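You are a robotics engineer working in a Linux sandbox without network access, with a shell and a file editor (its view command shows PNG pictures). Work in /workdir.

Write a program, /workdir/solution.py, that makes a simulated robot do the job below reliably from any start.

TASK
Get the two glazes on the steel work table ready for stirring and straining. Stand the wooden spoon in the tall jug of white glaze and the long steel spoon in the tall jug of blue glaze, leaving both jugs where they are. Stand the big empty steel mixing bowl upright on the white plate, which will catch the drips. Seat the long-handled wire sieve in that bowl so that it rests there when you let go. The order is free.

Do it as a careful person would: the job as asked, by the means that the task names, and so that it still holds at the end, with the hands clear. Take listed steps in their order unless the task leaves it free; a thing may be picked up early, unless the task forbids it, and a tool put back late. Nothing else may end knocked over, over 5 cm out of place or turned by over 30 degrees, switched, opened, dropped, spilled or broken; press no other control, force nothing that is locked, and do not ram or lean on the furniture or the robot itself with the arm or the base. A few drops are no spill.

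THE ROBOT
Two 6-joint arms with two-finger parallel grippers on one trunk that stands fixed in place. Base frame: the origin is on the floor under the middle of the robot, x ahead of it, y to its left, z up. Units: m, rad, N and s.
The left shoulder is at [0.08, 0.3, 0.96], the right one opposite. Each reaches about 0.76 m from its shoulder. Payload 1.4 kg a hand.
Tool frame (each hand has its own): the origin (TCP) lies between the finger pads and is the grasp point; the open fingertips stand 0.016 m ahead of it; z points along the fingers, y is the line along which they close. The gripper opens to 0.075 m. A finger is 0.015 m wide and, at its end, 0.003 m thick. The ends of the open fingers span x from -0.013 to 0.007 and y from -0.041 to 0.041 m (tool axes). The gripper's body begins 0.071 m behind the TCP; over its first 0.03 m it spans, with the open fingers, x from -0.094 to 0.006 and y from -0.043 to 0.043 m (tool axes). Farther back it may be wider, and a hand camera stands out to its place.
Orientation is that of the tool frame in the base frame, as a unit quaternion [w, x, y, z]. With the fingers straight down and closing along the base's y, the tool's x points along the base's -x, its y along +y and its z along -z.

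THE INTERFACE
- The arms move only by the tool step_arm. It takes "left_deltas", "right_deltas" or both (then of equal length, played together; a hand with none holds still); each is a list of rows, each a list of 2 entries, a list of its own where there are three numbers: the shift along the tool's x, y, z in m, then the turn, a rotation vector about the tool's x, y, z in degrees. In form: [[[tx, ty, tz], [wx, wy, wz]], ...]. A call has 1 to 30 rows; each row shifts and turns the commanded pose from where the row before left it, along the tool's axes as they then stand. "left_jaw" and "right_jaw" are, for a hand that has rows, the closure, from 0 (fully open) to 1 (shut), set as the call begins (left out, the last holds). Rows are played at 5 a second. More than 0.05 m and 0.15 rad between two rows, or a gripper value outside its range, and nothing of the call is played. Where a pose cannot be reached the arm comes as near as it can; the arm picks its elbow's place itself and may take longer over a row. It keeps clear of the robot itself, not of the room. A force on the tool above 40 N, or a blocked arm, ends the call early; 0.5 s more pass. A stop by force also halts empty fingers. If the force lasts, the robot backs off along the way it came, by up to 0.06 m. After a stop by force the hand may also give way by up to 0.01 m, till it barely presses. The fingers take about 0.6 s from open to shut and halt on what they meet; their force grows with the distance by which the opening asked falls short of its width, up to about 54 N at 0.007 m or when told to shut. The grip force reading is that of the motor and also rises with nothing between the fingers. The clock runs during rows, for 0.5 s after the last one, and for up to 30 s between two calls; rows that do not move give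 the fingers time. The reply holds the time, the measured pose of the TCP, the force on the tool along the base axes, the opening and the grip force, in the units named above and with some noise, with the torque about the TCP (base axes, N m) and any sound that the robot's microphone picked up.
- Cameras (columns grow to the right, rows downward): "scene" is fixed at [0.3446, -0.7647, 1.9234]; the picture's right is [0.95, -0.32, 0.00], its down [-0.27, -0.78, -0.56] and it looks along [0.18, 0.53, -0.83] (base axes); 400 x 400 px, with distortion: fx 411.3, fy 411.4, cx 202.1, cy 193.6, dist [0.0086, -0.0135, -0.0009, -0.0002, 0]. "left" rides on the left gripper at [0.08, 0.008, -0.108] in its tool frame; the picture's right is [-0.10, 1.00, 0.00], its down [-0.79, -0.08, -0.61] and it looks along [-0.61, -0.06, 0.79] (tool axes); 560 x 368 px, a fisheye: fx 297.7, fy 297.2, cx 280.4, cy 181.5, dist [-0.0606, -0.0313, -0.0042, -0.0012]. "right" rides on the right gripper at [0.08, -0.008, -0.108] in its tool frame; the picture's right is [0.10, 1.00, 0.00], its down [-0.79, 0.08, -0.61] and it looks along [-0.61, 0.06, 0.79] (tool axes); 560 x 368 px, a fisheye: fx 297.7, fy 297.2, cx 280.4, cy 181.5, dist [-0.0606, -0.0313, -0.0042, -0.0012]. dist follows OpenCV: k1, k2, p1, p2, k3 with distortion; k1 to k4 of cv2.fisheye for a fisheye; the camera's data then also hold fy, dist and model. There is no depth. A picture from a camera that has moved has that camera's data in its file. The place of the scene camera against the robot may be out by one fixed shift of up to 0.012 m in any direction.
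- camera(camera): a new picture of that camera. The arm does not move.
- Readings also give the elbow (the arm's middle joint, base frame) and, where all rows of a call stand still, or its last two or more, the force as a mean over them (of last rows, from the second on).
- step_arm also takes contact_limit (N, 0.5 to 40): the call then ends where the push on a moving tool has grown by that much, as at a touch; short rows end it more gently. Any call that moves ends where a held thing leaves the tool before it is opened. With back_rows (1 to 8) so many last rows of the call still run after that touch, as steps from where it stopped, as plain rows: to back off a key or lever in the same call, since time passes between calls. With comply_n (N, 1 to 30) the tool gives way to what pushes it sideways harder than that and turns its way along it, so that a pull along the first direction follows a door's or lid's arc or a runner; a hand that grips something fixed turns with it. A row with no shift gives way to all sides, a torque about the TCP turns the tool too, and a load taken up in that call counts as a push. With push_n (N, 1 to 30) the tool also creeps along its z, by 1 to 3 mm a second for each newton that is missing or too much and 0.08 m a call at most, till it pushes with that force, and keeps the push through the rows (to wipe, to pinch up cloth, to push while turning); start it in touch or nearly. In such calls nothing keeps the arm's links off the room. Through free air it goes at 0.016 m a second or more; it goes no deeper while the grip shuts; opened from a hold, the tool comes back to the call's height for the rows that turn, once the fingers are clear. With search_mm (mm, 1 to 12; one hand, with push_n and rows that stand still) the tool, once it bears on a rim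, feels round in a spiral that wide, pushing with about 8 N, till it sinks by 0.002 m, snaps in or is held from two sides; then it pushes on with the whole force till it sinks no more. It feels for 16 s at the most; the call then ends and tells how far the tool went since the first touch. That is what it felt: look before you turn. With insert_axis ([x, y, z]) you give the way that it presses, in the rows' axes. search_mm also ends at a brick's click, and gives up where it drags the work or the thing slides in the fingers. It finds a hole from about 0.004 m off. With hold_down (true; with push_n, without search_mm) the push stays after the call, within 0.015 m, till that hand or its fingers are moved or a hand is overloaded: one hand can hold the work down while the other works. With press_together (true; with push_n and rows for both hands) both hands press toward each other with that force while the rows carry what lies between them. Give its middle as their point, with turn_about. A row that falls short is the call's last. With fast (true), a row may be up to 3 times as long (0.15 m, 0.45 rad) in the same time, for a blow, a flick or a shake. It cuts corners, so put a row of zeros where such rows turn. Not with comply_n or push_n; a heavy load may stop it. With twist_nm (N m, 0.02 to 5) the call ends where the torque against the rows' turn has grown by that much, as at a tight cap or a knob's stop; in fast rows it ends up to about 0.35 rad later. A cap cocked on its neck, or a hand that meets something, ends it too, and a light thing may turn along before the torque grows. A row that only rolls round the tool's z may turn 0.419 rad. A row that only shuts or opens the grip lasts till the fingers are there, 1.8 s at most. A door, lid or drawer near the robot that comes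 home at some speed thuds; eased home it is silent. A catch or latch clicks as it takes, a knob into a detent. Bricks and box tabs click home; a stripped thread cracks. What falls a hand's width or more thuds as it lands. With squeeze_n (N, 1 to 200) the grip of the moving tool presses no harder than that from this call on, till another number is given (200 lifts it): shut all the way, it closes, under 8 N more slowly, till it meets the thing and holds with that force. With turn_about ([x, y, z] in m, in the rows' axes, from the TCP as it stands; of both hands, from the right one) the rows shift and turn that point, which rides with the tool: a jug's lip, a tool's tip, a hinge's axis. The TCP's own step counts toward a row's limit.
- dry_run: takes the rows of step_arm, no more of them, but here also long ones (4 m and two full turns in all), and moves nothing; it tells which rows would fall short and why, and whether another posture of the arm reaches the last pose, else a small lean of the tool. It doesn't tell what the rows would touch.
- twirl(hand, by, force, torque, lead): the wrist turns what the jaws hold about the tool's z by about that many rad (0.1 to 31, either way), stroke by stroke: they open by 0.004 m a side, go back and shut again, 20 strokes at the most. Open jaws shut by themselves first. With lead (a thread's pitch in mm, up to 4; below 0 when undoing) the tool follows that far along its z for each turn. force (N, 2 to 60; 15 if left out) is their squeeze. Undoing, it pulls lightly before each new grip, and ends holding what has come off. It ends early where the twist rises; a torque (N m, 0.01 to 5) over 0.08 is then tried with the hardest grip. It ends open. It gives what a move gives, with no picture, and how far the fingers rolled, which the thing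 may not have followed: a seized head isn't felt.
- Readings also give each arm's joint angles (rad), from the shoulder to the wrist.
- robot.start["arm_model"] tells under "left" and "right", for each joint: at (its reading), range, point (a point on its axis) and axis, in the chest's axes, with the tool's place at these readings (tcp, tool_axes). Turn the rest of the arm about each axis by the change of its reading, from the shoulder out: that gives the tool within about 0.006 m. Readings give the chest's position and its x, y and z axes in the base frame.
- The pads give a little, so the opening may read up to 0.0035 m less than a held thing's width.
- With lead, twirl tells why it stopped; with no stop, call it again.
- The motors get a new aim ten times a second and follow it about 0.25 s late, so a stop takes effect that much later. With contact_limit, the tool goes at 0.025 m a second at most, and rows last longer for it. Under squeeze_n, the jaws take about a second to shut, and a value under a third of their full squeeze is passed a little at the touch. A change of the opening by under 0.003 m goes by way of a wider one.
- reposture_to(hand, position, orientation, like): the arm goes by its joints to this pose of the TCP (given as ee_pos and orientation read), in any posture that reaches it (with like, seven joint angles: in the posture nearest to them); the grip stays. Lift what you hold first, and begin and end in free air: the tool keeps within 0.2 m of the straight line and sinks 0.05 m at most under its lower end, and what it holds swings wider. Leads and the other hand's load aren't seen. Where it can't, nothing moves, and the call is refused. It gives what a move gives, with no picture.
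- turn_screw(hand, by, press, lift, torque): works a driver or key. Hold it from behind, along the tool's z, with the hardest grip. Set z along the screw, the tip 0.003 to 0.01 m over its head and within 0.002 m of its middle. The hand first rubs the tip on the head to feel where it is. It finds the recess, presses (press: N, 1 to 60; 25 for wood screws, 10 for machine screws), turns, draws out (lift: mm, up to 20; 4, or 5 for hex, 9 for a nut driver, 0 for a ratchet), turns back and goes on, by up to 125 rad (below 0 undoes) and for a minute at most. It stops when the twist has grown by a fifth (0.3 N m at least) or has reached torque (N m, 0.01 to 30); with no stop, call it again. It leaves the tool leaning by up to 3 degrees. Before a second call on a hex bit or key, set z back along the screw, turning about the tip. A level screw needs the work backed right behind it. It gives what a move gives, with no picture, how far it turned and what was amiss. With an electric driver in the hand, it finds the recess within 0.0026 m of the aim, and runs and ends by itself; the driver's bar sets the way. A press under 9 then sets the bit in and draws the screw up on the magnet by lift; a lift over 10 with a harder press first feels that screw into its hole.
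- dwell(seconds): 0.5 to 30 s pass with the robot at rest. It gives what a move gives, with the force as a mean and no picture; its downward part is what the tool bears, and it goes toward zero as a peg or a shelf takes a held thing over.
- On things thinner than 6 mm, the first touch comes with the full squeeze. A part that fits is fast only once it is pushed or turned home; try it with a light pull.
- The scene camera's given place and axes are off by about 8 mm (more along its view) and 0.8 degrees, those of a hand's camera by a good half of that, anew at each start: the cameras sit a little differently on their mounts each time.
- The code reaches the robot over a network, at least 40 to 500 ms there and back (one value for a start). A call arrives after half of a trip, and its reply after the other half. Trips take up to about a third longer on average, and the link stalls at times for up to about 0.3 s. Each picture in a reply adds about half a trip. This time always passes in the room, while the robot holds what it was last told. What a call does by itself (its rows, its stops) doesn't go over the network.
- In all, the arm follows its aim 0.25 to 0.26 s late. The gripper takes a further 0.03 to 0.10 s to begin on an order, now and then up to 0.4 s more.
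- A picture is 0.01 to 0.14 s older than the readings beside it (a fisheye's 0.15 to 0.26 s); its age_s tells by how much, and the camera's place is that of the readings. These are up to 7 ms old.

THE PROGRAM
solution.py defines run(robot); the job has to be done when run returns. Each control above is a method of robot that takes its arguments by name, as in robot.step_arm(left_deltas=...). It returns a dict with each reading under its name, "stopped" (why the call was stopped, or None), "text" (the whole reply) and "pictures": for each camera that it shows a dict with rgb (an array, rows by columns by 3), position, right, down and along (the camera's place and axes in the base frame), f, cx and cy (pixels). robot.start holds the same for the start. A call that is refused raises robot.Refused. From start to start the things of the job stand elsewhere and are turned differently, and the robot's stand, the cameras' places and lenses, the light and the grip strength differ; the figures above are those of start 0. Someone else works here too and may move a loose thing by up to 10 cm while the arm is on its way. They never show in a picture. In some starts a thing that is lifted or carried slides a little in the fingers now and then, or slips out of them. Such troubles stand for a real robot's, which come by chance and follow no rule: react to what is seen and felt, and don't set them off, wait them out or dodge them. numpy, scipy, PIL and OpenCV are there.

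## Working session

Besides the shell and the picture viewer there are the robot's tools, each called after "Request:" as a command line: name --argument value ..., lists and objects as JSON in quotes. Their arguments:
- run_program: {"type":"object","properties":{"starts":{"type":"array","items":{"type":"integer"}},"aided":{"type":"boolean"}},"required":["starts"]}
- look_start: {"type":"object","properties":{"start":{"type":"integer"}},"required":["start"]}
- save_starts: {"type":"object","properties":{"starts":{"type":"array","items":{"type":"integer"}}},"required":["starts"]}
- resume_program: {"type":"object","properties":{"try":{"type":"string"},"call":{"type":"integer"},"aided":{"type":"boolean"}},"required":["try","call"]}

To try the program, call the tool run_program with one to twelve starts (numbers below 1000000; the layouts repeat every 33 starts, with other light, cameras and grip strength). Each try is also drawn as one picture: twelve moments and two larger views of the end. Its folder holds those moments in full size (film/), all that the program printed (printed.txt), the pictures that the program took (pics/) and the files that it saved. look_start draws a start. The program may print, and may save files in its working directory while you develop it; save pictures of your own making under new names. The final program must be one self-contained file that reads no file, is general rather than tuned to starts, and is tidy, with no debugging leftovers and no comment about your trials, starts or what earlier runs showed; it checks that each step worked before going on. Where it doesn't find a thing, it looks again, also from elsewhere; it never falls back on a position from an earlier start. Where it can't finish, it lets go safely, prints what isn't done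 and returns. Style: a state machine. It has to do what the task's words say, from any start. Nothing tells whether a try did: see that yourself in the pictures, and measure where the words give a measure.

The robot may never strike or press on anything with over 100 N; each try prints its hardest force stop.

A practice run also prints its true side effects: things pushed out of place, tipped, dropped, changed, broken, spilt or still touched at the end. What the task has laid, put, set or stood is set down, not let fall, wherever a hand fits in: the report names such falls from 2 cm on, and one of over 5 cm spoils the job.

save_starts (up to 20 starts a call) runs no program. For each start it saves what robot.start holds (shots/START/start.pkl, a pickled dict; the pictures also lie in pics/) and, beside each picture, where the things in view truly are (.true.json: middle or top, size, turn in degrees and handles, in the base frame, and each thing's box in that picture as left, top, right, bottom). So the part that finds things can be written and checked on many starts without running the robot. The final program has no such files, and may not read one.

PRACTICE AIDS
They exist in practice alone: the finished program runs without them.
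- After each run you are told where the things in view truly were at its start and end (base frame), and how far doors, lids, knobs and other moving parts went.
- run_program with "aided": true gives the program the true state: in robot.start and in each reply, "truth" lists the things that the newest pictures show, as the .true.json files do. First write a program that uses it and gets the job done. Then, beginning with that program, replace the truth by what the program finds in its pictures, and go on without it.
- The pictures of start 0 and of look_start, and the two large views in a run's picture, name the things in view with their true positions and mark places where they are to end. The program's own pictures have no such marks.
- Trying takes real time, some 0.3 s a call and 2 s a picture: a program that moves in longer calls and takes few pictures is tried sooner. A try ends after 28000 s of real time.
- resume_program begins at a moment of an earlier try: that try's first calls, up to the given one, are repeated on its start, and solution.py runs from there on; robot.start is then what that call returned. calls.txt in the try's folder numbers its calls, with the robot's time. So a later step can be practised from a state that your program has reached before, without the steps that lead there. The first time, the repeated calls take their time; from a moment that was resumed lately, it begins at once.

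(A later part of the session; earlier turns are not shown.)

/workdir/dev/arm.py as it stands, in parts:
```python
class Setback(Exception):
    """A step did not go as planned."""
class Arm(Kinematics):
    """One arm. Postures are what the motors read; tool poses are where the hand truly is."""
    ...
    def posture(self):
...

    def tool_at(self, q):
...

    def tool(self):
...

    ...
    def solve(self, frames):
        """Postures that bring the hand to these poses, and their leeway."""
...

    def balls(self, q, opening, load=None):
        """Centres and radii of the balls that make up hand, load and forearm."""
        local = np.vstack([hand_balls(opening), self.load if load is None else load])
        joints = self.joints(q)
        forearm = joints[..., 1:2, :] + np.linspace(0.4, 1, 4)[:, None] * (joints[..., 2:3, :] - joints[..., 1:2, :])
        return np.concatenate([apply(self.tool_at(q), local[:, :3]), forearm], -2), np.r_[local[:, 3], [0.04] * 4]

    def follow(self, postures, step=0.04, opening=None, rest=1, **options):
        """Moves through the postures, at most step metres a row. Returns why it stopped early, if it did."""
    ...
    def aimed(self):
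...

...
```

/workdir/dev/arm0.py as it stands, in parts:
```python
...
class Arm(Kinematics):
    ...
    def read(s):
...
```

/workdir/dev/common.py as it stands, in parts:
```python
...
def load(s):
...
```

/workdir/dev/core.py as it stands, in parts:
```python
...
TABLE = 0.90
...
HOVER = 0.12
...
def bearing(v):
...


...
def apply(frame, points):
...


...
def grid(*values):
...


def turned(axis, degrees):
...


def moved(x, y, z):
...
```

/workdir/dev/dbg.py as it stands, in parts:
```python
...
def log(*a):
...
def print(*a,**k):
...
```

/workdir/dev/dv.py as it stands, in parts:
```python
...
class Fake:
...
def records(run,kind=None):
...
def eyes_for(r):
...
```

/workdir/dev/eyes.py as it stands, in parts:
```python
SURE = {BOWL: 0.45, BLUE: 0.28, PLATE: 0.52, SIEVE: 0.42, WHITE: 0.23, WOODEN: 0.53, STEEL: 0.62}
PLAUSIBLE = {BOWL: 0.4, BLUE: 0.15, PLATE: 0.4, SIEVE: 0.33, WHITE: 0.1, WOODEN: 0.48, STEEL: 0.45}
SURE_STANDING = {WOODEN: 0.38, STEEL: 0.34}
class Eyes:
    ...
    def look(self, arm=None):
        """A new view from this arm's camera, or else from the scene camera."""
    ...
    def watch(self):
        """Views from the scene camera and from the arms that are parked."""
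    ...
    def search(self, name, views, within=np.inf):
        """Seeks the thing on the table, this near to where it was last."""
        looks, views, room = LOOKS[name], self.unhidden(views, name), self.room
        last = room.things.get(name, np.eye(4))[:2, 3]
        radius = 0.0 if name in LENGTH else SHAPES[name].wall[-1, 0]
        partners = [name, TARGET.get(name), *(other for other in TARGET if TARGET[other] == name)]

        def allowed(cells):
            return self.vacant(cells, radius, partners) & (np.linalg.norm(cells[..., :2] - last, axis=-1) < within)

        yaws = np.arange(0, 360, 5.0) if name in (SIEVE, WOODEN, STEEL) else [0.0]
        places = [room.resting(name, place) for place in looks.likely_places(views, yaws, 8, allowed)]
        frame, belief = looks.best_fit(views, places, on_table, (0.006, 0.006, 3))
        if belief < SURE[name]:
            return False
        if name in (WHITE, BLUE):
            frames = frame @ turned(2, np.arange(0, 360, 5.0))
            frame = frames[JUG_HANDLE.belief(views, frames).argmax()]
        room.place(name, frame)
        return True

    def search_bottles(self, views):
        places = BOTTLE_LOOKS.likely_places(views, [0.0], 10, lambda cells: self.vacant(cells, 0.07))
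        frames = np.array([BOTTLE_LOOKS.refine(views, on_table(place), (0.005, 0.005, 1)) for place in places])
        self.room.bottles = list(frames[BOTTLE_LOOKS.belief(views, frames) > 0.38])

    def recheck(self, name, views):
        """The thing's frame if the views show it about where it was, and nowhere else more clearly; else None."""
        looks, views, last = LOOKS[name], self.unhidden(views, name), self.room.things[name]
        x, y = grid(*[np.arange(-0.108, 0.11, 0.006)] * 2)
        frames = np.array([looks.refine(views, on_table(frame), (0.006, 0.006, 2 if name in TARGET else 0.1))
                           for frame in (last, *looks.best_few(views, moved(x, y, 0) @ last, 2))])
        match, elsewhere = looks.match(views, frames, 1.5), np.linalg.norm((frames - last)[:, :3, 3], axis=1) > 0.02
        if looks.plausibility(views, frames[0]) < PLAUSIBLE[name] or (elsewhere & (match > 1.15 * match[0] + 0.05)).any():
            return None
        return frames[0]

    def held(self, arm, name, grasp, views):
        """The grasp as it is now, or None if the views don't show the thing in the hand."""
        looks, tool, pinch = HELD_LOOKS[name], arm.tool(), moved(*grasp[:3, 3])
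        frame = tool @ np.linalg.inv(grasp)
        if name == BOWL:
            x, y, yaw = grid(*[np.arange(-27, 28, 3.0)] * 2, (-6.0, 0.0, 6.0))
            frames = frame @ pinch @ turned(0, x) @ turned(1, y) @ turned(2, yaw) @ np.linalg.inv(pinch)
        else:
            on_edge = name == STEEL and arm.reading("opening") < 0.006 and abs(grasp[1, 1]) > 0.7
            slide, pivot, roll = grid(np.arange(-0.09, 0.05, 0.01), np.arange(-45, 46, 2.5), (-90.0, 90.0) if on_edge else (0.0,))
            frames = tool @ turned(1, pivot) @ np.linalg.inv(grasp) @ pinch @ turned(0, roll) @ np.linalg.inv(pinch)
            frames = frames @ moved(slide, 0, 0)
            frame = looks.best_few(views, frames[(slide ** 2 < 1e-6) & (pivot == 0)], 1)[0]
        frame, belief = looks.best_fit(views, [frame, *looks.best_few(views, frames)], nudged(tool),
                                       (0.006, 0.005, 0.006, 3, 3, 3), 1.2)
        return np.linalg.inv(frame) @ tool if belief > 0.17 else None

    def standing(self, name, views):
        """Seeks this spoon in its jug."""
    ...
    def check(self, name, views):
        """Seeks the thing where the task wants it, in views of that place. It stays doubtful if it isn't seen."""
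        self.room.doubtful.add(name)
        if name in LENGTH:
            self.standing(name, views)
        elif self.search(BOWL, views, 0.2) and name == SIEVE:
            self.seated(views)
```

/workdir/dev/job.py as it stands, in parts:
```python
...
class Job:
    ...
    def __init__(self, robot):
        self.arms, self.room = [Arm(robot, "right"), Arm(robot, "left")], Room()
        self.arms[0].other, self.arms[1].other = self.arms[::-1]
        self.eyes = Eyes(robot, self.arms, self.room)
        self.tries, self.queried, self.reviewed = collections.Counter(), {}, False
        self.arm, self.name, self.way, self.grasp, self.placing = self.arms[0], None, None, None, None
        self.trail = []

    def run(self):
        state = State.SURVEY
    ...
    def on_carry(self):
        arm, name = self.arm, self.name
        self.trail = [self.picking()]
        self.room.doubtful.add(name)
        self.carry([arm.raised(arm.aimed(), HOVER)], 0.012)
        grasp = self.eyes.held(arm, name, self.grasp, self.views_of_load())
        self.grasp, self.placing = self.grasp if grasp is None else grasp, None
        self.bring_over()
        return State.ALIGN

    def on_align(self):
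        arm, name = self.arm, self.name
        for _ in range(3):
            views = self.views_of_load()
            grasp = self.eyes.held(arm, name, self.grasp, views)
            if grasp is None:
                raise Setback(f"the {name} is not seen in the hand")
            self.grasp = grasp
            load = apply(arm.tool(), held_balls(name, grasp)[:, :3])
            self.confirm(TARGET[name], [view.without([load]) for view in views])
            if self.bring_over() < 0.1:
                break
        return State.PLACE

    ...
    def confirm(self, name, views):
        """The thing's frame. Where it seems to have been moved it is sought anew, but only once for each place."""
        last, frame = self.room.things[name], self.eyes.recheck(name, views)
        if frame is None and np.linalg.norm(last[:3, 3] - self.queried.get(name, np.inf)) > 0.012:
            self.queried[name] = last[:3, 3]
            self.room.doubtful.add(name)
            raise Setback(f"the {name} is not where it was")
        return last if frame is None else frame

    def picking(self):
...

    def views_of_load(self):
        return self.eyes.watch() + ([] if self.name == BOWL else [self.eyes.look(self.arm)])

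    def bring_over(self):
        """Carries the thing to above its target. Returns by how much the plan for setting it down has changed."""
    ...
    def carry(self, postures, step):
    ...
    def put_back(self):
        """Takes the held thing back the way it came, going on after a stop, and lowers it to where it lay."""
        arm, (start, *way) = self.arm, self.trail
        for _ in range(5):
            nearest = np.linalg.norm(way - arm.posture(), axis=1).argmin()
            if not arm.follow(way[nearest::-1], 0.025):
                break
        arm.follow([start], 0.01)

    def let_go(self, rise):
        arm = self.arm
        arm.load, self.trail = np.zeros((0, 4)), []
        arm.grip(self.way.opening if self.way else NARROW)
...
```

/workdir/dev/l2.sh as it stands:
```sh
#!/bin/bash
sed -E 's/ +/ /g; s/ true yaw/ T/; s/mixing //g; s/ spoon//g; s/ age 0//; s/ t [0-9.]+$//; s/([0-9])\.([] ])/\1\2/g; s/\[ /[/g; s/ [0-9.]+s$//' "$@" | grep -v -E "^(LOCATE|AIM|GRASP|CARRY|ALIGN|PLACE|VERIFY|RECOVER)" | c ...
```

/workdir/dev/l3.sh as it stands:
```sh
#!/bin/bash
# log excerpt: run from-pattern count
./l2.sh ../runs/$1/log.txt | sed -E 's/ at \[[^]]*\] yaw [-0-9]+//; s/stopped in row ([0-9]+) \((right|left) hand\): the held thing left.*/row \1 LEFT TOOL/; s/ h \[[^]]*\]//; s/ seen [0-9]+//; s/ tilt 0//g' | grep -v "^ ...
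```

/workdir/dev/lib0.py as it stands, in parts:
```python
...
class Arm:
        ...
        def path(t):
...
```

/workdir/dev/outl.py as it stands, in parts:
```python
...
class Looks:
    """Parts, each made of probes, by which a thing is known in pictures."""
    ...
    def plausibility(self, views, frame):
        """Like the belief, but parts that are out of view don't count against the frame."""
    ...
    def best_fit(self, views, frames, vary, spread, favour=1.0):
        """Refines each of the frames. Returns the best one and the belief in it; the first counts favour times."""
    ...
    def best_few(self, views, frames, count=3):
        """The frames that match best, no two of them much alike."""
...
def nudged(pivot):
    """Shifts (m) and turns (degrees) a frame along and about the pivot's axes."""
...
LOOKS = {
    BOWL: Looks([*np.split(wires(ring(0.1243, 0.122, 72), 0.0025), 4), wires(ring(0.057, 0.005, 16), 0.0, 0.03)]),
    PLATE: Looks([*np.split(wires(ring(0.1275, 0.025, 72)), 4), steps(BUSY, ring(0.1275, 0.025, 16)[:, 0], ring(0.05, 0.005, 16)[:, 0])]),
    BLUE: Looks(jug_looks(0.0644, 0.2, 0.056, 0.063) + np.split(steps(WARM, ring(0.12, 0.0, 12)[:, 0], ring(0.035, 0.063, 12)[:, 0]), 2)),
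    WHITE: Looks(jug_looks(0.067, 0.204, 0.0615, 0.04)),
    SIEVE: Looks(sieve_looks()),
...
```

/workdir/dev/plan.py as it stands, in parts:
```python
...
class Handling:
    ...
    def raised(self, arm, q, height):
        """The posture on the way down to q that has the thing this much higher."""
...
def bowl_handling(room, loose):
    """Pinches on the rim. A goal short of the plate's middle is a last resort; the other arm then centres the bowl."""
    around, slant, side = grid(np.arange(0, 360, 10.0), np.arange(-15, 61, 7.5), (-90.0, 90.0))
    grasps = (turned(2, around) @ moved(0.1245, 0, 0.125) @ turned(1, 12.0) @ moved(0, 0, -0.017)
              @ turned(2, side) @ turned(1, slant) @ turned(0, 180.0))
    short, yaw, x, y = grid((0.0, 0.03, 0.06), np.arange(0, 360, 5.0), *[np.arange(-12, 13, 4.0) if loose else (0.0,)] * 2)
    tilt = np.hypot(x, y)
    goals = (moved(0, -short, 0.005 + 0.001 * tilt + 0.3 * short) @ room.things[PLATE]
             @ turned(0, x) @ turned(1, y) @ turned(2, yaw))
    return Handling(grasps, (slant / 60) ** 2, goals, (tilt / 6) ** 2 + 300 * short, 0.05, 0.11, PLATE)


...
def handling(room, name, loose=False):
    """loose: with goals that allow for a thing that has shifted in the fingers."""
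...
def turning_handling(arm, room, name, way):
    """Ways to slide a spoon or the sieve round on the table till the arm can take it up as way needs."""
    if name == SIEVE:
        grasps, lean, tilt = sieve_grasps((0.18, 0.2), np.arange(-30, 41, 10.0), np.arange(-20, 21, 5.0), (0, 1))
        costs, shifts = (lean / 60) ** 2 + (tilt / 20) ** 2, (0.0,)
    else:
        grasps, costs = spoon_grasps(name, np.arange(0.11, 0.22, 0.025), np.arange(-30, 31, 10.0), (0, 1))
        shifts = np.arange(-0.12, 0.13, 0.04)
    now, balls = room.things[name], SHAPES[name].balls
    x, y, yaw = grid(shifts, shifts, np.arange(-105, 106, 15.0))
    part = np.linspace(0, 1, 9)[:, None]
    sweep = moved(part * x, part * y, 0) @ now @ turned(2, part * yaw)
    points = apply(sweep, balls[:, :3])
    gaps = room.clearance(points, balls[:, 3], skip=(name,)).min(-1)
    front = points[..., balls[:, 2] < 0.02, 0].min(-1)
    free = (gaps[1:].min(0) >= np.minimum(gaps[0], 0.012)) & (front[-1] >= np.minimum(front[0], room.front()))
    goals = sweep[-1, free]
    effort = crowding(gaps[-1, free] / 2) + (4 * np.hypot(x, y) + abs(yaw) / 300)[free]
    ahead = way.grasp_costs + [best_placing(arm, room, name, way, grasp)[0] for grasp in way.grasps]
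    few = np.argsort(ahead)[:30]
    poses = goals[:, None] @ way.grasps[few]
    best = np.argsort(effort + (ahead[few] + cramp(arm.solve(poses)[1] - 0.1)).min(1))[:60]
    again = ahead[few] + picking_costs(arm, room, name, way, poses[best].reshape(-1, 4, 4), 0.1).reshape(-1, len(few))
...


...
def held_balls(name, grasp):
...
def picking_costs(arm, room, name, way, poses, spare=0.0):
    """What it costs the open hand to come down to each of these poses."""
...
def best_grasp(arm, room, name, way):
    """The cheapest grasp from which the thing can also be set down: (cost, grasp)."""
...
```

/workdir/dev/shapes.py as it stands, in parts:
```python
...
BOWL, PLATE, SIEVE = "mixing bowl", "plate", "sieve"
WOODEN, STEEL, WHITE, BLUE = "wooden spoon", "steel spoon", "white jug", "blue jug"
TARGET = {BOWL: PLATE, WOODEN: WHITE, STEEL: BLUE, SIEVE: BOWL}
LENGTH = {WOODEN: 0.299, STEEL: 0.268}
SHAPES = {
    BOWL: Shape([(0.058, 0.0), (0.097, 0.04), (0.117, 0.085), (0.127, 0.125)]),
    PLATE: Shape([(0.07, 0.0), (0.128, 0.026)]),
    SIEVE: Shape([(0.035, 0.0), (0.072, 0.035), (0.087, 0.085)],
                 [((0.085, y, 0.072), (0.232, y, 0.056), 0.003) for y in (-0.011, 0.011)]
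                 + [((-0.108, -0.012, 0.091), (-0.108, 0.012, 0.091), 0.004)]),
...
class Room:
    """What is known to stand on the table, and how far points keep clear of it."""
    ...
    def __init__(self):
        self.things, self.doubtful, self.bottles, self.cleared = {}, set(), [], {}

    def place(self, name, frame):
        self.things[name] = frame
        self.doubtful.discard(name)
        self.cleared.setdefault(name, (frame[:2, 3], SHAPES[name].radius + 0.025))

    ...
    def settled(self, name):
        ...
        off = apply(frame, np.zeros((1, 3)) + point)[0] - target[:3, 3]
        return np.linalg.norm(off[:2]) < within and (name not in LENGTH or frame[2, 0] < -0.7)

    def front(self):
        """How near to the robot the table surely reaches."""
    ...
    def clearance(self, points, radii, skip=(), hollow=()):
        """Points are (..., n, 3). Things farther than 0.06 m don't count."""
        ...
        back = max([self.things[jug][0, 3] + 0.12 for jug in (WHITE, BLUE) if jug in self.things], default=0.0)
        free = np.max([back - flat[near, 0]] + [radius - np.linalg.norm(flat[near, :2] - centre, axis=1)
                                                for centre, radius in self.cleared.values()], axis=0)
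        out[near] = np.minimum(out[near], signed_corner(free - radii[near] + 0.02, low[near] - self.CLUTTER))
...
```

```bash
cd /workdir/dev; for d in ../runs/01[3467]_*; do s=$(basename $d); [ -f $d/log.txt ] || continue; echo -n "$s: "; awk '/^APPROACH mixing/{b=1} /^(VERIFY|RECOVER)/{b=0} b&&/plan|grip|held|STOP/' $d/log.txt | sed -E 's/ at \[.*//; s/ [0-9.]+s$//; s/ call [0-9]+//; s/  +/ /g; s/held mixing bowl [0-9.]+ shift \[[^]]*\]/H/; s/plan right direct//; s/grip 0.0 ->/G/; s/grip 0.05 -> [0-9.]+//; s/([0-9])\.([] ])/\1\2/g' | tr '\n' ';' | cut -c1-300; echo; done
```

```text
013_start2:   [-0.105 0.06 0.108] [ 0.51 0.62 -0.6 ] [-15 25 63 64 47 -69]; G 0.0088; H turn [ -2 -44 -8] open 0.0073;PRINT ALIGN: no way to set the mixing bowl down as it is held;  [-0.105 0.06 0.108] [ 0.51 0.62 -0.6 ] [-15 23 66 64 48 -71]; G 0.0085; H turn [16 11 19] open 0.0078; H turn [6 2 8] open 0.0078;

013_start27:   [-0.121 0 0.108] [ 0.2 -0.26 -0.94] [ -17 43 31 89 -12 -105]; G 0.0167; H turn [ 1 -4 -0] open 0.0167; ;

013_start5:   [-0.093 0.078 0.108] [ 0.61 0.53 -0.6 ] [-18 36 49 59 46 -56]; G 0.0067; H turn [ -9 -37 -11] open 0.0061;PRINT ALIGN: no way to set the mixing bowl down as it is held;  [-0.105 0.06 0.108] [ 0.51 0.62 -0.6 ] [-20 37 46 70 51 -69]; G 0.0146; H turn [15 -5 3] open 0.0146;PRINT ALIGN: no way to set 

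014_start37:   [-0.105 0.06 0.108] [ 0.3 0.12 -0.94] [-20 31 50 82 13 102]; G 0.0153; H turn [22 9 7] open 0.0061; H turn [-1 11 -2] open 0.0057; H turn [1 3 0] open 0.0057; ; plan left direct [-0.114 0.041 0.108] [ 0.2 -0.07 -0.98] [ -9 13 70 83 -3 -80]; G 0.0084; H turn [-9 4 -0] open 0.0067; H turn [-2 1 2] o

014_start38:   [-0.093 0.078 0.108] [ 0.61 0.53 -0.6 ] [-17 36 48 59 45 -57]; G 0.0124; H turn [-1 0 9] open 0.006; H turn [-0 2 -1] open 0.006; ;

014_start60:   [-0.121 0 0.108] [ 0.2 -0.26 -0.94] [ -17 41 34 87 -13 -106]; G 0.0156; H turn [ 7 -0 -1] open 0.0156; H turn [-1 2 -1] open 0.0156; ;

014_start65:   [-0.06 0.105 0.108] [ 0.8 0.34 -0.49] [ 5 16 87 14 16 -23]; G 0.015; H turn [ 2 -1 -4] open 0.015; ;

016_start41:   [-0.105 0.06 0.108] [ 0.3 0.12 -0.94] [-20 35 45 84 13 100]; G 0.0161; H turn [0 4 6] open 0.0161; H turn [-0 0 0] open 0.0157; ;

016_start93:   [-0.121 0 0.108] [ 0.2 -0.26 -0.94] [ -18 41 35 87 -12 -107]; G 0.017; H turn [ 3 2 -4] open 0.0167; ;

016_start95:   [-0.114 0.041 0.108] [ 0.2 -0.07 -0.98] [-27 26 54 84 2 82];  [-0.105 0.06 0.108] [ 0.18 -0.1 -0.98] [-31 33 44 87 1 88]; G 0.0151; H turn [-1 -2 6] open 0.0151; ;

016_start98:   [0 0.121 0.108] [ 0.87 -0.1 -0.49] [ 14 33 62 24 -18 -3]; G 0.014; H turn [ 2 -4 3] open 0.0127;  [-0.093 0.078 0.108] [ 0.64 0.6 -0.49] [ 3 22 77 25 33 -35]; G 0.017; H turn [ 4 -3 -1] open 0.0165; ;

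017_start126:   [-0.121 0 0.108] [ 0.2 -0.26 -0.94] [ -18 41 35 86 -11 -107]; G 0.0166; H turn [ 5 -2 1] open 0.0166; H turn [-10 4 -11] open 0.0078; ;

017_start131:   [-0.06 0.105 0.108] [ 0.8 0.34 -0.49] [ 5 16 88 14 16 -22]; G 0.0132; H turn [ 2 1 -3] open 0.0132; H turn [ 0 3 -1] open 0.013; ;

017_start66:   [-0.105 0.06 0.108] [ 0.45 0.44 -0.78] [-17 33 46 79 34 -78]; G 0.0135; H turn [-32 1 8] open 0.0048; H turn [-14 19 7] open 0.0036;

017_start67:   [-0.105 0.06 0.108] [ 0.52 0.7 -0.49] [-16 34 54 58 54 -68]; G 0.0075; H turn [-0 -0 8] open 0.0075; H turn [-1 1 -1] open 0.0065; ;

017_start70:   [-0.105 0.06 0.108] [ 0.3 0.12 -0.94] [-20 31 51 81 13 103]; G 0.0158; H turn [-2 2 2] open 0.0158; H turn [ 9 -1 3] open 0.0056; H turn [ 0 0 -0] open 0.0056; ;

017_start71:   [-0.093 0.078 0.108] [ 0.61 0.53 -0.6 ] [-18 36 49 58 45 -56]; G 0.0129; H turn [ 4 -0 -3] open 0.0129; H turn [ 0 1 -0] open 0.0129; ;

017_start79:   [-0.093 0.078 0.108] [ 0.61 0.53 -0.6 ] [-11 18 75 47 38 -56]; G 0.007; H turn [-1 2 11] open 0.0063; H turn [-3 2 -0] open 0.0063; H turn [ 1 -1 -1] open 0.0063; ;

017_start82:   [-0.121 0 0.108] [ 0.2 -0.26 -0.94] [-10 34 46 84 -11 -96]; G 0.0132; STOP 60 stopped in row 13 (right hand): the held thing left the tool; the comm ;PRINT CARRY: stopped in row 13 (right hand): the held thing left the tool; the commanded pose is now the measured one;  [-0.121 0 0.108] [ 0.2 -0.26

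017_start88:   [-0.093 0.078 0.108] [ 0.64 0.6 -0.49] [-14 21 73 45 47 -49]; G 0.007; H turn [-7 -3 13] open 0.0061; H turn [-4 4 2] open 0.0058; H turn [-0 0 -1] open 0.0058; ;

017_start89:   [-0.121 0 0.108] [ 0.2 -0.26 -0.94] [ -9 31 50 82 -13 -102];  [-0.06 0.105 0.108] [ 0.75 0.29 -0.6 ] [ -9 48 32 48 23 -36]; G 0.0133; H turn [ 0 -1 0] open 0.0133; H turn [ 3 1 -2] open 0.0133; H turn [ 0 0 -0] open 0.0131; ;

017_start92:   [-0.105 0.06 0.108] [ 0.48 0.54 -0.69] [-19 32 49 77 40 -75]; G 0.0084; H turn [-1 1 7] open 0.0072; H turn [-6 0 -0] open 0.0072; H turn [-1 -0 -1] open 0.0072; ;

017_start97:   [-0.105 0.06 0.108] [ 0.48 0.54 -0.69] [-20 32 50 76 44 -72]; G 0.0133; H turn [ 5 1 -4] open 0.0133; H turn [-2 1 -1] open 0.0133; ;
```

```bash
cd /workdir/dev; ./l3.sh 017_start126 'APPROACH sieve' 16; grep -E "search (sieve|plate|white|blue|mix)" ../runs/017_start126/log.txt | head -5 | cut -c1-150; ls ../runs/017_start126 ../runs/017_start126/film; echo; ./l3.sh 017_start66 'APPROACH bowl' 14
```

```text
APPROACH sieve call 274
 plan left direct [0.165 0 0.062] [-0.72 -0 -0.69] [33 -16 119 33 -24 26]
 recheck sieve 0.36 ERR [-13 -2 1] T -180
 recheck sieve 0.39 ERR [-15 -2 1] T -180
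 grip 0.0 -> 0.0254 call 285
PRINT CARRY: the sieve has slipped out
 !!MOVED sieve [0.369, 0.414, 0.914] 156.0 70 -> [0.362, 0.413, 0.913] 93.0 66 calls 286 287
 grip 0.06 -> 0.0599 call 287
 !!MOVED sieve [0.362, 0.413, 0.913] 93.0 66 -> [0.39, 0.535, 0.125] -162.0 80 calls 287 288
 STOP 288 None [('heard', 'thud')]
 !!MOVED sieve [0.39, 0.535, 0.125] -162.0 80 -> [0.332, 0.734, 0.029] 149.0 174 calls 288 289
 search sieve False 0.23 ERR [312 -270 918] T 149 tilt 174 age 1
 search sieve False 0.28 ERR [378 -402 918] T 149 tilt 174 age 1
 search sieve False 0.28 ERR [525 -288 918] T 149 tilt 174 age 1
 search bowl True 0.76 ERR [-1 -4 1] T 65
 seated 0.23 tilt 23 ERR [179 -527 972] T 149 tilt 174 age 1
  search mixing bowl True 0.69 at [ 0.651 -0.53   0.9  ] yaw 1 tilt 0 ERR [-9.  1.  1.] true yaw -3 tilt 0 age 0 4.5s
  search blue jug True 0.53 at [ 0.461 -0.115  0.9  ] yaw 15 tilt 0 ERR [ 1. -2.  0.] true yaw 16 tilt 0 age 0 5.0s
  search plate True 0.76 at [0.453 0.108 0.9  ] yaw 0 tilt 0 ERR [-12.  -2.   0.] true yaw 90 tilt 0 age 5 5.1s
  search sieve True 0.50 at [0.529 0.437 0.9  ] yaw -180 tilt 0 ERR [-12.  -3.   1.] h [-12.  -4.   0.] true yaw -180 tilt 0 age 0 5.0s
  search white jug True 0.47 at [ 0.437 -0.271  0.9  ] yaw -76 tilt 0 ERR [ 1. -2. -0.] true yaw -75 tilt 0 age 0 4.4s
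../runs/017_start126:
calls.txt
film
film.png
log.txt
pics
printed.txt
rec.pkl
solution.py

../runs/017_start126/film:
00_0s.png
01_59s.png
02_161s.png
03_222s.png
04_288s.png
05_443s.png
06_493s.png
07_557s.png
08_630s.png
09_719s.png
10_903s.png
11_957s.png

APPROACH bowl call 46
 plan right direct [-0.105 0.06 0.108] [0.45 0.44 -0.78] [-17 33 46 79 34 -78]
 recheck bowl 0.72 ERR [-0 3 1] T 90
 recheck bowl 0.67 ERR [-2 0 1] T 90
 grip 0.0 -> 0.0135 call 60
 held bowl 0.29 shift [-4 -0 4] turn [-32 1 8] open 0.0048 tilt 23 ERR [11 28 23] T 91 tilt 21
 over change inf [53 16 88 16 7 -57]
 held bowl 0.51 shift [12 5 -2] turn [-14 19 7] open 0.0036 tilt 9 ERR [-12 6 10] T 130 tilt 5
 recheck plate 1.13 ERR [-5 7 0] T 90
PRINT ALIGN: the bowl has slipped out
 !!MOVED bowl [0.513, 0.125, 1.086] 120.0 7 -> [0.496, 0.108, 0.979] 126.0 19 calls 67 68
 grip 0.05 -> 0.0501 call 68
 search bowl False 0.16 ERR [71 -499 -16] T 126 tilt 19
 search bowl False 0.29 ERR [203 -257 -16] T 126 tilt 19
```

```bash
cd /workdir/dev; cat common.py aid.py; cat > p5.py <<'E'
from dv import *
import sys
run,name=sys.argv[1],{'sieve':SIEVE,'steel':STEEL,'wooden':WOODEN,'bowl':BOWL}[sys.argv[2]]
recs=records(run); s=int(run.split('start')[1])%33
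st,tr=load(s); A={h:Arm(Fake(st),h) for h in('right','left')}
r=recs[int(sys.argv[3]) if sys.argv[3:] else -1]
room=Room()
for n,f in recs[9]['things'].items(): room.place(n,f)
for n,f in r['things'].items(): room.place(n,f)
for l in open(f'/workdir/runs/{run}/log.txt'):
    if 'calibrated' in l: A[l.split()[1]].turn_error=np.radians(np.array(l.split('[')[1].split(']')[0].split(),float))
    if 'bottles' in l: room.bottles=[moved(*np.array(x.split(']')[0].split(),float),TABLE) for x in l.split('[')[1:]]
for n,f in room.things.items(): print(n,f[:3,3],np.degrees(bearing(f[:3,0])).round())
print([b[:2,3] for b in room.bottles])
for h,arm in A.items():
    way=handling(room,name); c,g=best_grasp(arm,room,name,way)
    t=turning_handling(arm,room,name,way); c2,g2=best_grasp(arm,room,name,t)
    pc=picking_costs(arm,room,name,t,room.things[name]@t.grasps)
    print(h,np.degrees(arm.turn_error),'direct',c,'turn',c2,'goals',len(t.goals),np.isfinite(t.goal_costs).sum(),'pickable',np.isfinite(pc).sum(),'reachable',(arm.solve(room.things[name]@t.grasps)[1]>0.045).sum(),len(pc))
E
OMP_NUM_THREADS=1 python p5.py 017_start88 sieve;  OMP_NUM_THREADS=1 python p5.py 017_start79 steel; grep -n "no way" ../runs/017_*/log.txt | cut -c1-120 | sort | uniq | awk -F: '{print $1,$4}' | uniq -c
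```

```text
import pickle, json, numpy as np, cv2
def load(s):
    st=pickle.load(open(f'/workdir/shots/{s}/start.pkl','rb'))
    tr={}
    for c in ('left','right','scene'):
        for t in json.load(open(f'/workdir/shots/{s}/pics/000_{c}.true.json'))['things']:
            tr[t['name']]=t
    return st,tr
def save(n,rgb): cv2.imwrite(n,np.ascontiguousarray(rgb[...,::-1]))
import glob,os
def montage(ims,cols,name,labels=None):
    h=max(i.shape[0] for i in ims); w=max(i.shape[1] for i in ims)
    rows=(len(ims)+cols-1)//cols
    M=np.zeros((h*rows,w*cols,3),np.uint8)
    for k,i in enumerate(ims):
        i=np.ascontiguousarray(i).copy()
        if labels: cv2.putText(i,str(labels[k]),(4,16),0,0.55,(255,255,0),2)
        M[k//cols*h:k//cols*h+i.shape[0],k%cols*w:k%cols*w+i.shape[1]]=i
    save(name,M)
def rd(f): return cv2.imread(f)[...,::-1]
NAMES={'steel mixing bowl':(BOWL,0),'white plate':(PLATE,0),'sieve':(SIEVE,-0.061),'wooden spoon':(WOODEN,0),'serving spoon':(STEEL,0),'white glaze jug':(WHITE,0.0185),'blue glaze jug':(BLUE,0.0185)}
def truth_frame(t):
    n,off=NAMES[t['name']]
    z=t['foot_top_z'][0] if n==BOWL and t['tilt']<10 else TABLE
    return pose([*t['centre'][:2],z],rot([0,0,np.radians(t['yaw'])]))@moved(off,0,0)
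def truth_room(tr,room=None):
    room=room or Room()
    for k,t in tr.items():
        if k in NAMES: room.place(NAMES[k][0],truth_frame(t))
    if not room.bottles and 'teal gel colour' in tr:
        c=np.array(tr['teal gel colour']['centre'])
        room.bottles=[moved(c[0]+dx,c[1]+dy,TABLE) for dx,dy in ((0,0),(.012,-.052),(0,-.104))]
    return room
mixing bowl [0.51 0.19 0.91] -0.0
blue jug [ 0.51 -0.02  0.9 ] -14.0
plate [0.5  0.21 0.9 ] 0.0
sieve [0.47 0.46 0.9 ] 87.0
white jug [ 0.49 -0.17  0.9 ] -76.0
wooden spoon [ 0.5  -0.16  1.05] -167.0
steel spoon [ 0.51 -0.06  1.03] 68.0
[array([ 0.48, -0.59]), array([ 0.48, -0.69]), array([ 0.49, -0.64])]
right [ 0.9  3.9 -0.1 -1.2] direct inf turn inf goals 3 0 pickable 0 reachable 0 288
left [-0.1 -1.8  1.4  2.5] direct inf turn 1.23662462151815 goals 3 1 pickable 9 reachable 9 288
mixing bowl [0.52 0.23 0.91] -0.0
blue jug [ 0.51 -0.01  0.9 ] 14.0
plate [0.51 0.21 0.9 ] 0.0
sieve [0.47 0.6  0.9 ] -91.0
white jug [ 0.48 -0.17  0.9 ] -76.0
wooden spoon [ 0.45 -0.18  1.05] 5.0
steel spoon [ 0.59 -0.29  0.9 ] 151.0
[array([ 0.48, -0.64]), array([ 0.47, -0.59]), array([ 0.47, -0.69])]
right [ 0.1 -1.   1.5  2.9] direct inf turn inf goals 60 5 pickable 0 reachable 35 462
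left [ 1.4 -4.4 -2.3 -0.2] direct inf turn inf goals 60 0 pickable 0 reachable 0 462
      7 ../runs/017_start79/log.txt  no way to take hold of the steel spoon
      8 ../runs/017_start88/log.txt  no way to take hold of the sieve
      2 ../runs/017_start88/log.txt  no way to set the wooden spoon down as it is held
```

```bash
cd /workdir/dev; cat > p6.py <<'E'
exec(open('p5.py').read().split("for h,arm in A.items():")[0])
now,balls=room.things[name],SHAPES[name].balls
yaw=np.arange(-105,106,15.); sweep=now@turned(2,np.linspace(0,1,9)[:,None]*yaw); P=apply(sweep,balls[:,:3])
print(room.clearance(P,balls[:,3],skip=(name,)).min(-1).min(0)*1000)
print((P[...,balls[:,2]<0.02,0].min(-1)[[0,-1]]*1000),room.front())
E
OMP_NUM_THREADS=1 python p6.py 017_start88 sieve | tail -4
```

```text
[array([ 0.48, -0.59]), array([ 0.48, -0.69]), array([ 0.49, -0.64])]
[41.99 41.99 41.99 41.99 41.99 41.99 41.99 41.99 41.23 41.25 41.23 41.37 41.25 41.8  41.87]
[[435.04 435.04 435.04 435.04 435.04 435.04 435.04 435.04 435.04 435.04 435.04 435.04 435.04 435.04 435.04]
 [433.   431.32 432.01 435.04 433.   431.32 432.01 435.04 433.   431.32 432.01 435.04 433.   431.32 432.01]] 0.44997733974197424
```

```bash
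cd /workdir/dev; mkdir -p bak17; cp core.py shapes.py vis.py outl.py eyes.py arm.py plan.py job.py dbg.py bak17/
cat > ed.py <<'E'
def sub(f,a,b):
    s=open(f).read(); assert s.count(a)==1,(f,a,s.count(a)); open(f,'w').write(s.replace(a,b))
E
cat b_stand.py; OMP_NUM_THREADS=1 grep -h "standing" ../runs/01[67]_*/log.txt | awk '{n=$2; b=$4; t=""; for(i=1;i<=NF;i++) if($i=="tilt") t=$(i+1); print n,b,(t>60?"UP":"flat")}' | sort | awk '{k=$1" "$3; a[k]=a[k]" "$2} END{for(k in a) print k,a[k]}'
```

```text
from dv import *
import sys
bf=Looks.best_fit; last={}
def spy(s,*a,**k): last['r']=bf(s,*a,**k); return last['r']
Looks.best_fit=spy
RUNS=sorted(os.path.basename(d) for d in glob.glob('/workdir/runs/'+sys.argv[1]) if os.path.exists(d+'/rec.pkl'))
name=STEEL if sys.argv[2]=='s' else WOODEN
V={'now':STANDING_LOOKS[name]}
if len(sys.argv)>3: exec(open(sys.argv[3]).read())
res=collections.defaultdict(list)
for run in RUNS:
    seen=set()
    for r in records(run):
        if r['kind'] not in('standing','search') or len(r['views'])<6 or len(r['views'])>13 or r['n'] in seen or TARGET[name] not in r['things']: continue
        t=r['truth'][name]; pos=t['centre'][2]>1.0
        if r['kind']=='search' and (r['args'][0]!=BOWL or r['truth'][BOWL]['centre'][1]<0): continue
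        seen.add(r['n']); vs=r['load'](); e=eyes_for(r); o=f"{run} {r['n']} {r['kind']} {str(r['args'][0])[:6]} {'POS' if pos else 'neg'}"
        for k,L in V.items():
            if callable(L): F,b=L(e,name,vs)
            else: STANDING_LOOKS[name]=L; e.standing(name,vs); F,b=last['r']
            o+=' | %.2f'%b
            if pos: o+=' %3.0f'%np.linalg.norm(perr(name,F,t)[0])
            res[k,pos].append(b)
        if '-v' in sys.argv: print(o)
for k in V: print(k,np.sort(res[k,True]),np.sort(res[k,False])[::-1][:8])
steel flat  0.27 0.27
wooden UP  0.29 0.30 0.30 0.31 0.31 0.32 0.44 0.52 0.53 0.54 0.54 0.56 0.56 0.57 0.57 0.59 0.60 0.61 0.61 0.62 0.63 0.65 0.65 0.65 0.65 0.66 0.66 0.67 0.68 0.68 0.68 0.69 0.71 0.73 0.74 0.77 0.78
steel UP  0.30 0.31 0.32 0.32 0.32 0.33 0.33 0.34 0.34 0.34 0.36 0.37 0.38 0.38 0.38 0.38 0.42 0.43 0.45 0.45 0.47 0.47 0.48 0.48 0.49 0.50 0.51 0.52 0.52 0.53 0.53 0.54 0.54 0.56 0.56 0.57
```

```bash
cd /workdir/dev; export OMP_NUM_THREADS=1; (timeout 500 python b_stand.py '01[67]_*' s > /tmp/bs.txt 2>&1 &) ; timeout 500 python b_stand.py '01[67]_*' w; sleep 20; cat /tmp/bs.txt
```

```text
now [0.29 0.31 0.38 0.39 0.42 0.43 0.44 0.44 0.46 0.47 0.47 0.48 0.49 0.49 0.51 0.52 0.53 0.53 0.54 0.54 0.55 0.56 0.56 0.56 0.57 0.57 0.58 0.58 0.59 0.6  0.61 0.61 0.61 0.61 0.62 0.63 0.63 0.64 0.64
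 0.65 0.65 0.65 0.65 0.65 0.66 0.66 0.66 0.67 0.67 0.68 0.68 0.68 0.68 0.69 0.69 0.69 0.7  0.71 0.71 0.73 0.74 0.74 0.77 0.78] [0.27 0.27 0.26 0.26 0.23 0.23 0.23 0.22]
```

```bash
sleep 30; cat /tmp/bs.txt
```

```text
now [0.24 0.3  0.3  0.31 0.32 0.32 0.32 0.33 0.36 0.36 0.38 0.38 0.38 0.38 0.4  0.4  0.42 0.42 0.43 0.44 0.45 0.45 0.45 0.46 0.47 0.47 0.47 0.47 0.48 0.48 0.49 0.51 0.51 0.51 0.52 0.52 0.53 0.53 0.54
 0.54 0.54 0.56 0.56 0.57] [0.34 0.31 0.3  0.3  0.29 0.29 0.28 0.28]
```

View /workdir/runs/017_start66/film.png

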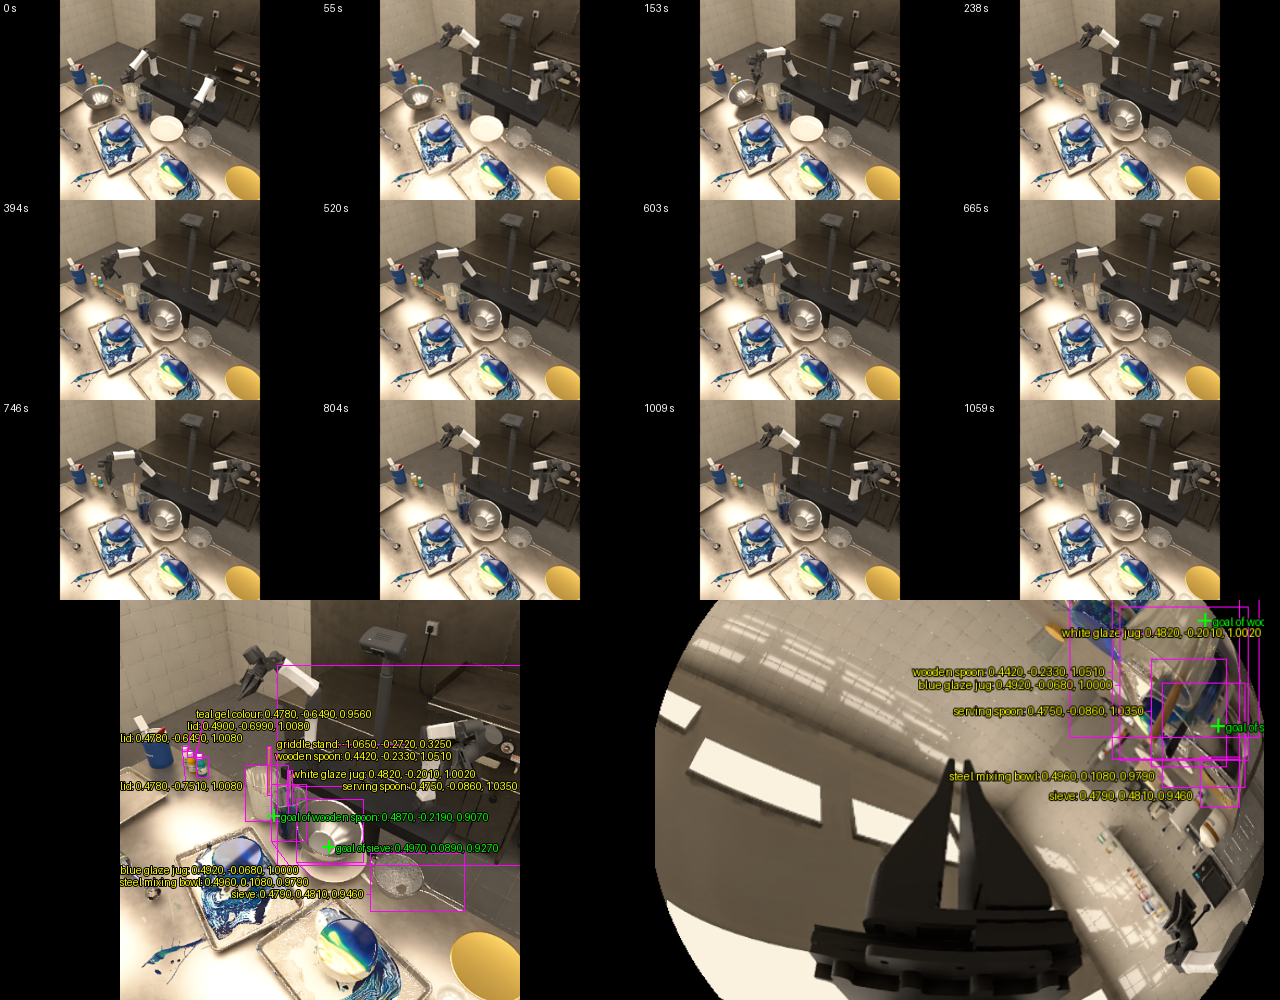

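```bash
cd /workdir/dev; cat > /tmp/e.py <<'E'
import sys; sys.path.insert(0,'/workdir/dev')
from ed import sub
# tilted search
sub('eyes.py','''        if belief < SURE[name]:
            return False
''','''        if belief < SURE[name] and name in (BOWL, SIEVE):
            frame, belief = self.tilted(name, views, places[:4])
        if belief < SURE[name]:
            return False
''')
sub('eyes.py','''    def search_bottles(self, views):''','''    def tilted(self, name, views, places):
        """The best frame for a bowl or sieve that leans with its rim near one of these places, and the belief in it."""
        looks, rim = LOOKS[name], moved(0, 0, SHAPES[name].wall[-1, 1])
        x, y, around, tilt = grid(*[(-0.018, -0.006, 0.006, 0.018)] * 2, np.arange(0, 360, 30.0), (10.0, 20.0, 30.0))
        leanings = moved(x, y, 0.0006 * tilt) @ rim @ turned(2, around) @ turned(0, tilt) @ turned(2, -around) @ np.linalg.inv(rim)
        return looks.best_fit(views, looks.best_few(views, np.vstack([place @ leanings for place in places])),
                              lambda frame: nudged(frame @ rim)(frame), (0.008, 0.008, 0.008, 5, 5, 3))

    def search_bottles(self, views):''')
sub('eyes.py','PLAUSIBLE = {BOWL: 0.4, BLUE: 0.15, PLATE: 0.4, SIEVE: 0.33, WHITE: 0.1, WOODEN: 0.48, STEEL: 0.45}','PLAUSIBLE = {BOWL: 0.4, SIEVE: 0.28, WOODEN: 0.48, STEEL: 0.45}')
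sub('eyes.py','def recheck(self, name, views):','def recheck(self, name, views, least=0.0):')
sub('eyes.py','looks.plausibility(views, frames[0]) < PLAUSIBLE[name] or','looks.plausibility(views, frames[0]) < least or')
sub('job.py','self.eyes.recheck(name, views)','self.eyes.recheck(name, views, PLAUSIBLE[name] if name == self.name else 0.0)')
sub('eyes.py','''        if name in LENGTH:
            self.standing(name, views)
''','''        if name in LENGTH:
            jug = self.recheck(TARGET[name], views)
            if jug is None:
                self.search(TARGET[name], views, 0.15)
            else:
                self.room.place(TARGET[name], jug)
            self.standing(name, views)
''')
sub('plan.py','np.minimum(front[0], room.front())','np.minimum(front[0] - 0.005, room.front())')
E
python /tmp/e.py; cat > t6.py <<'E'
from dv import *
import sys
bf=Looks.best_fit; last={}
def spy(s,*a,**k): last['r']=bf(s,*a,**k); return last['r']
Looks.best_fit=spy
for run in sys.argv[2:]:
  name={'b':BOWL,'s':SIEVE}[sys.argv[1]]; k=0
  for r in records(run,'search'):
    t=r['truth'].get(name)
    if r['args'][0]!=name or t['tilt']<5 or k>3: continue
    k+=1; e=eyes_for(r); vs=r['load'](); t0=time.time(); ok=e.search(name,vs,*r['args'][1:]); F,b=last['r']
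    print(run,r['n'],len(vs),ok,'%.2f'%b,F[:3,3],F[:3,2],np.degrees(np.arccos(F[2,2])).round(),t['centre'],t['tilt'],'%.0fs'%(time.time()-t0))
E
OMP_NUM_THREADS=1 python t6.py b 017_start66;  OMP_NUM_THREADS=1 python t6.py s 017_start126 017_start79
```

```text
017_start66 83 8 False 0.19 [ 0.6  -0.39  0.92] [-0.38 -0.02  0.93] 22.0 [0.496, 0.108, 0.979] 19 4s
017_start66 109 14 False 0.26 [ 0.71 -0.68  0.91] [ 0.02 -0.22  0.98] 13.0 [0.496, 0.108, 0.979] 19 6s
017_start66 154 23 True 0.67 [0.49 0.09 0.92] [-0.02  0.33  0.94] 19.0 [0.496, 0.108, 0.979] 19 7s
017_start66 154 23 False 0.19 [ 0.73 -0.42  0.93] [ 0.23 -0.38  0.9 ] 26.0 [0.496, 0.108, 0.979] 19 6s
017_start126 302 8 False 0.30 [0.73 0.42 0.93] [-0.52  0.05  0.85] 31.0 [0.332, 0.734, 0.029] 174 5s
017_start126 328 14 False 0.34 [0.75 0.39 0.91] [-0.18 -0.08  0.98] 11.0 [0.332, 0.734, 0.029] 174 7s
017_start126 373 23 True 0.52 [0.81 0.4  0.92] [ 0.33 -0.05  0.94] 20.0 [0.332, 0.734, 0.029] 174 8s
017_start126 420 23 True 0.50 [0.81 0.4  0.92] [ 0.34 -0.09  0.93] 21.0 [0.332, 0.734, 0.029] 174 7s
017_start79 301 8 False 0.29 [0.56 0.64 0.93] [ 0.51 -0.04  0.86] 31.0 [0.49, 0.778, 0.029] 174 4s
017_start79 327 14 True 0.51 [0.76 0.62 0.94] [0.01 0.56 0.83] 34.0 [0.49, 0.778, 0.029] 174 6s
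017_start79 372 23 False 0.40 [0.69 0.6  0.93] [0.24 0.43 0.87] 30.0 [0.49, 0.778, 0.029] 174 7s
017_start79 483 23 False 0.40 [0.69 0.6  0.93] [0.25 0.44 0.86] 30.0 [0.49, 0.778, 0.029] 174 7s
```

```bash
cd /workdir/dev; cat > /tmp/e.py <<'E'
import sys; sys.path.insert(0,'/workdir/dev')
from ed import sub
sub('eyes.py','''name in (BOWL, SIEVE):
            frame, belief = self.tilted(name, views, places[:4])''','''name == BOWL:
            frame, belief = self.tilted_bowl(views, places[:4])''')
sub('eyes.py','''    def tilted(self, name, views, places):
        """The best frame for a bowl or sieve that leans with its rim near one of these places, and the belief in it."""
        looks, rim = LOOKS[name], moved(0, 0, SHAPES[name].wall[-1, 1])''','''    def tilted_bowl(self, views, places):
        """The best frame for the bowl if it leans with its rim near one of these places, and the belief in it."""
        looks, rim = LOOKS[BOWL], moved(0, 0, SHAPES[BOWL].top)''')
sub('shapes.py','''        return np.linalg.norm(off[:2]) < within and (name not in LENGTH or frame[2, 0] < -0.7)''',
'''        upright = frame[2, 0] < -0.7 if name in LENGTH else frame[2, 2] > (0.99 if name == BOWL else 0.8)
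        return upright and np.linalg.norm(off[:2]) < within''')
sub('shapes.py','self.cleared = {}, set(), [], {}','self.cleared = {}, set(), [], []')
sub('shapes.py','''        self.cleared.setdefault(name, (frame[:2, 3], SHAPES[name].radius + 0.025))''',
'''        if frame[2, 2] > 0.99 and not any(n == name and np.linalg.norm(at - frame[:2, 3]) < 0.03 for n, at in self.cleared):
            self.cleared.append((name, frame[:2, 3]))''')
sub('shapes.py','''[radius - np.linalg.norm(flat[near, :2] - centre, axis=1)
                                                for centre, radius in self.cleared.values()], axis=0)''',
'''[SHAPES[name].radius + 0.025 - np.linalg.norm(flat[near, :2] - at, axis=1)
                                                for name, at in self.cleared], axis=0)''')
sub('plan.py','moved(0, 0, -0.017)','moved(0, 0, -0.026)')
sub('arm.py','''    def balls(self, q, opening, load=None):''','''    def lifted(self, q, height):
        """Postures that take the hand straight up; where it can't go that way, the shoulder raises it."""
        path, leeway = self.solve(moved(0, 0, np.linspace(0, height, 5)[1:]) @ self.tool_at(q))
        return path if leeway.min() > 0.05 else [self.raised(q, height)]

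    def balls(self, q, opening, load=None):''')
sub('job.py','''        self.trail = [self.picking()]
        self.room.doubtful.add(name)
        self.carry([arm.raised(arm.aimed(), HOVER)], 0.012)
        grasp = self.eyes.held(arm, name, self.grasp, self.views_of_load())
        self.grasp, self.placing = self.grasp if grasp is None else grasp, None
        self.bring_over()
''','''        self.origin, self.trail, self.placing = self.room.things[name], [self.picking()], None
        self.room.doubtful.add(name)
        if name == SIEVE:
            self.carry(arm.lifted(arm.aimed(), HOVER), 0.012)
            self.regard_load()
        else:
            self.carry([arm.raised(arm.aimed(), HOVER)], 0.012)
        self.bring_over()
''')
sub('job.py','''            views = self.views_of_load()
            grasp = self.eyes.held(arm, name, self.grasp, views)
            if grasp is None:
                raise Setback(f"the {name} is not seen in the hand")
            self.grasp = grasp
            load = apply(arm.tool(), held_balls(name, grasp)[:, :3])
''','''            views = self.regard_load()
            load = apply(arm.tool(), held_balls(name, self.grasp)[:, :3])
''')
sub('job.py','''    def views_of_load(self):
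        return self.eyes.watch() + ([] if self.name == BOWL else [self.eyes.look(self.arm)])
''','''    def regard_load(self):
        """Finds how the thing sits in the hand now. Returns the views."""
        views = self.eyes.watch() + ([] if self.name == BOWL else [self.eyes.look(self.arm)])
        grasp = self.eyes.held(self.arm, self.name, self.grasp, views)
        if grasp is None:
            raise Setback(f"the {self.name} is not seen in the hand")
        self.grasp = grasp
        return views
''')
sub('job.py','''        arm, (start, *way) = self.arm, self.trail
        for _ in range(5):
            nearest = np.linalg.norm(way - arm.posture(), axis=1).argmin()
            if not arm.follow(way[nearest::-1], 0.025):
                break
        arm.follow([start], 0.01)
''','''        arm, (start, *way) = self.arm, self.trail
        down, leeway = arm.solve(self.origin @ self.grasp)
        down = down if leeway > 0.03 and self.name == SIEVE else start
        way = [arm.raised(down, HOVER), *way[4 * (self.name == SIEVE):]]
        for _ in range(5):
            nearest = np.linalg.norm(way - arm.posture(), axis=1).argmin()
            if not arm.follow(way[nearest::-1], 0.025):
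                break
        arm.follow([down], 0.01)
''')
sub('job.py','''        self.trail = []

    def run''','''        self.origin, self.trail = None, []

    def run''')
E
python /tmp/e.py; export OMP_NUM_THREADS=1; python p5.py 017_start88 sieve | tail -1;  python p5.py 017_start79 steel | tail -2
```

```text
left [-0.1 -1.8  1.4  2.5] direct inf turn 1.23662462151815 goals 15 5 pickable 9 reachable 9 288
right [ 0.1 -1.   1.5  2.9] direct inf turn inf goals 60 5 pickable 0 reachable 35 462
left [ 1.4 -4.4 -2.3 -0.2] direct inf turn inf goals 60 0 pickable 0 reachable 0 462
```

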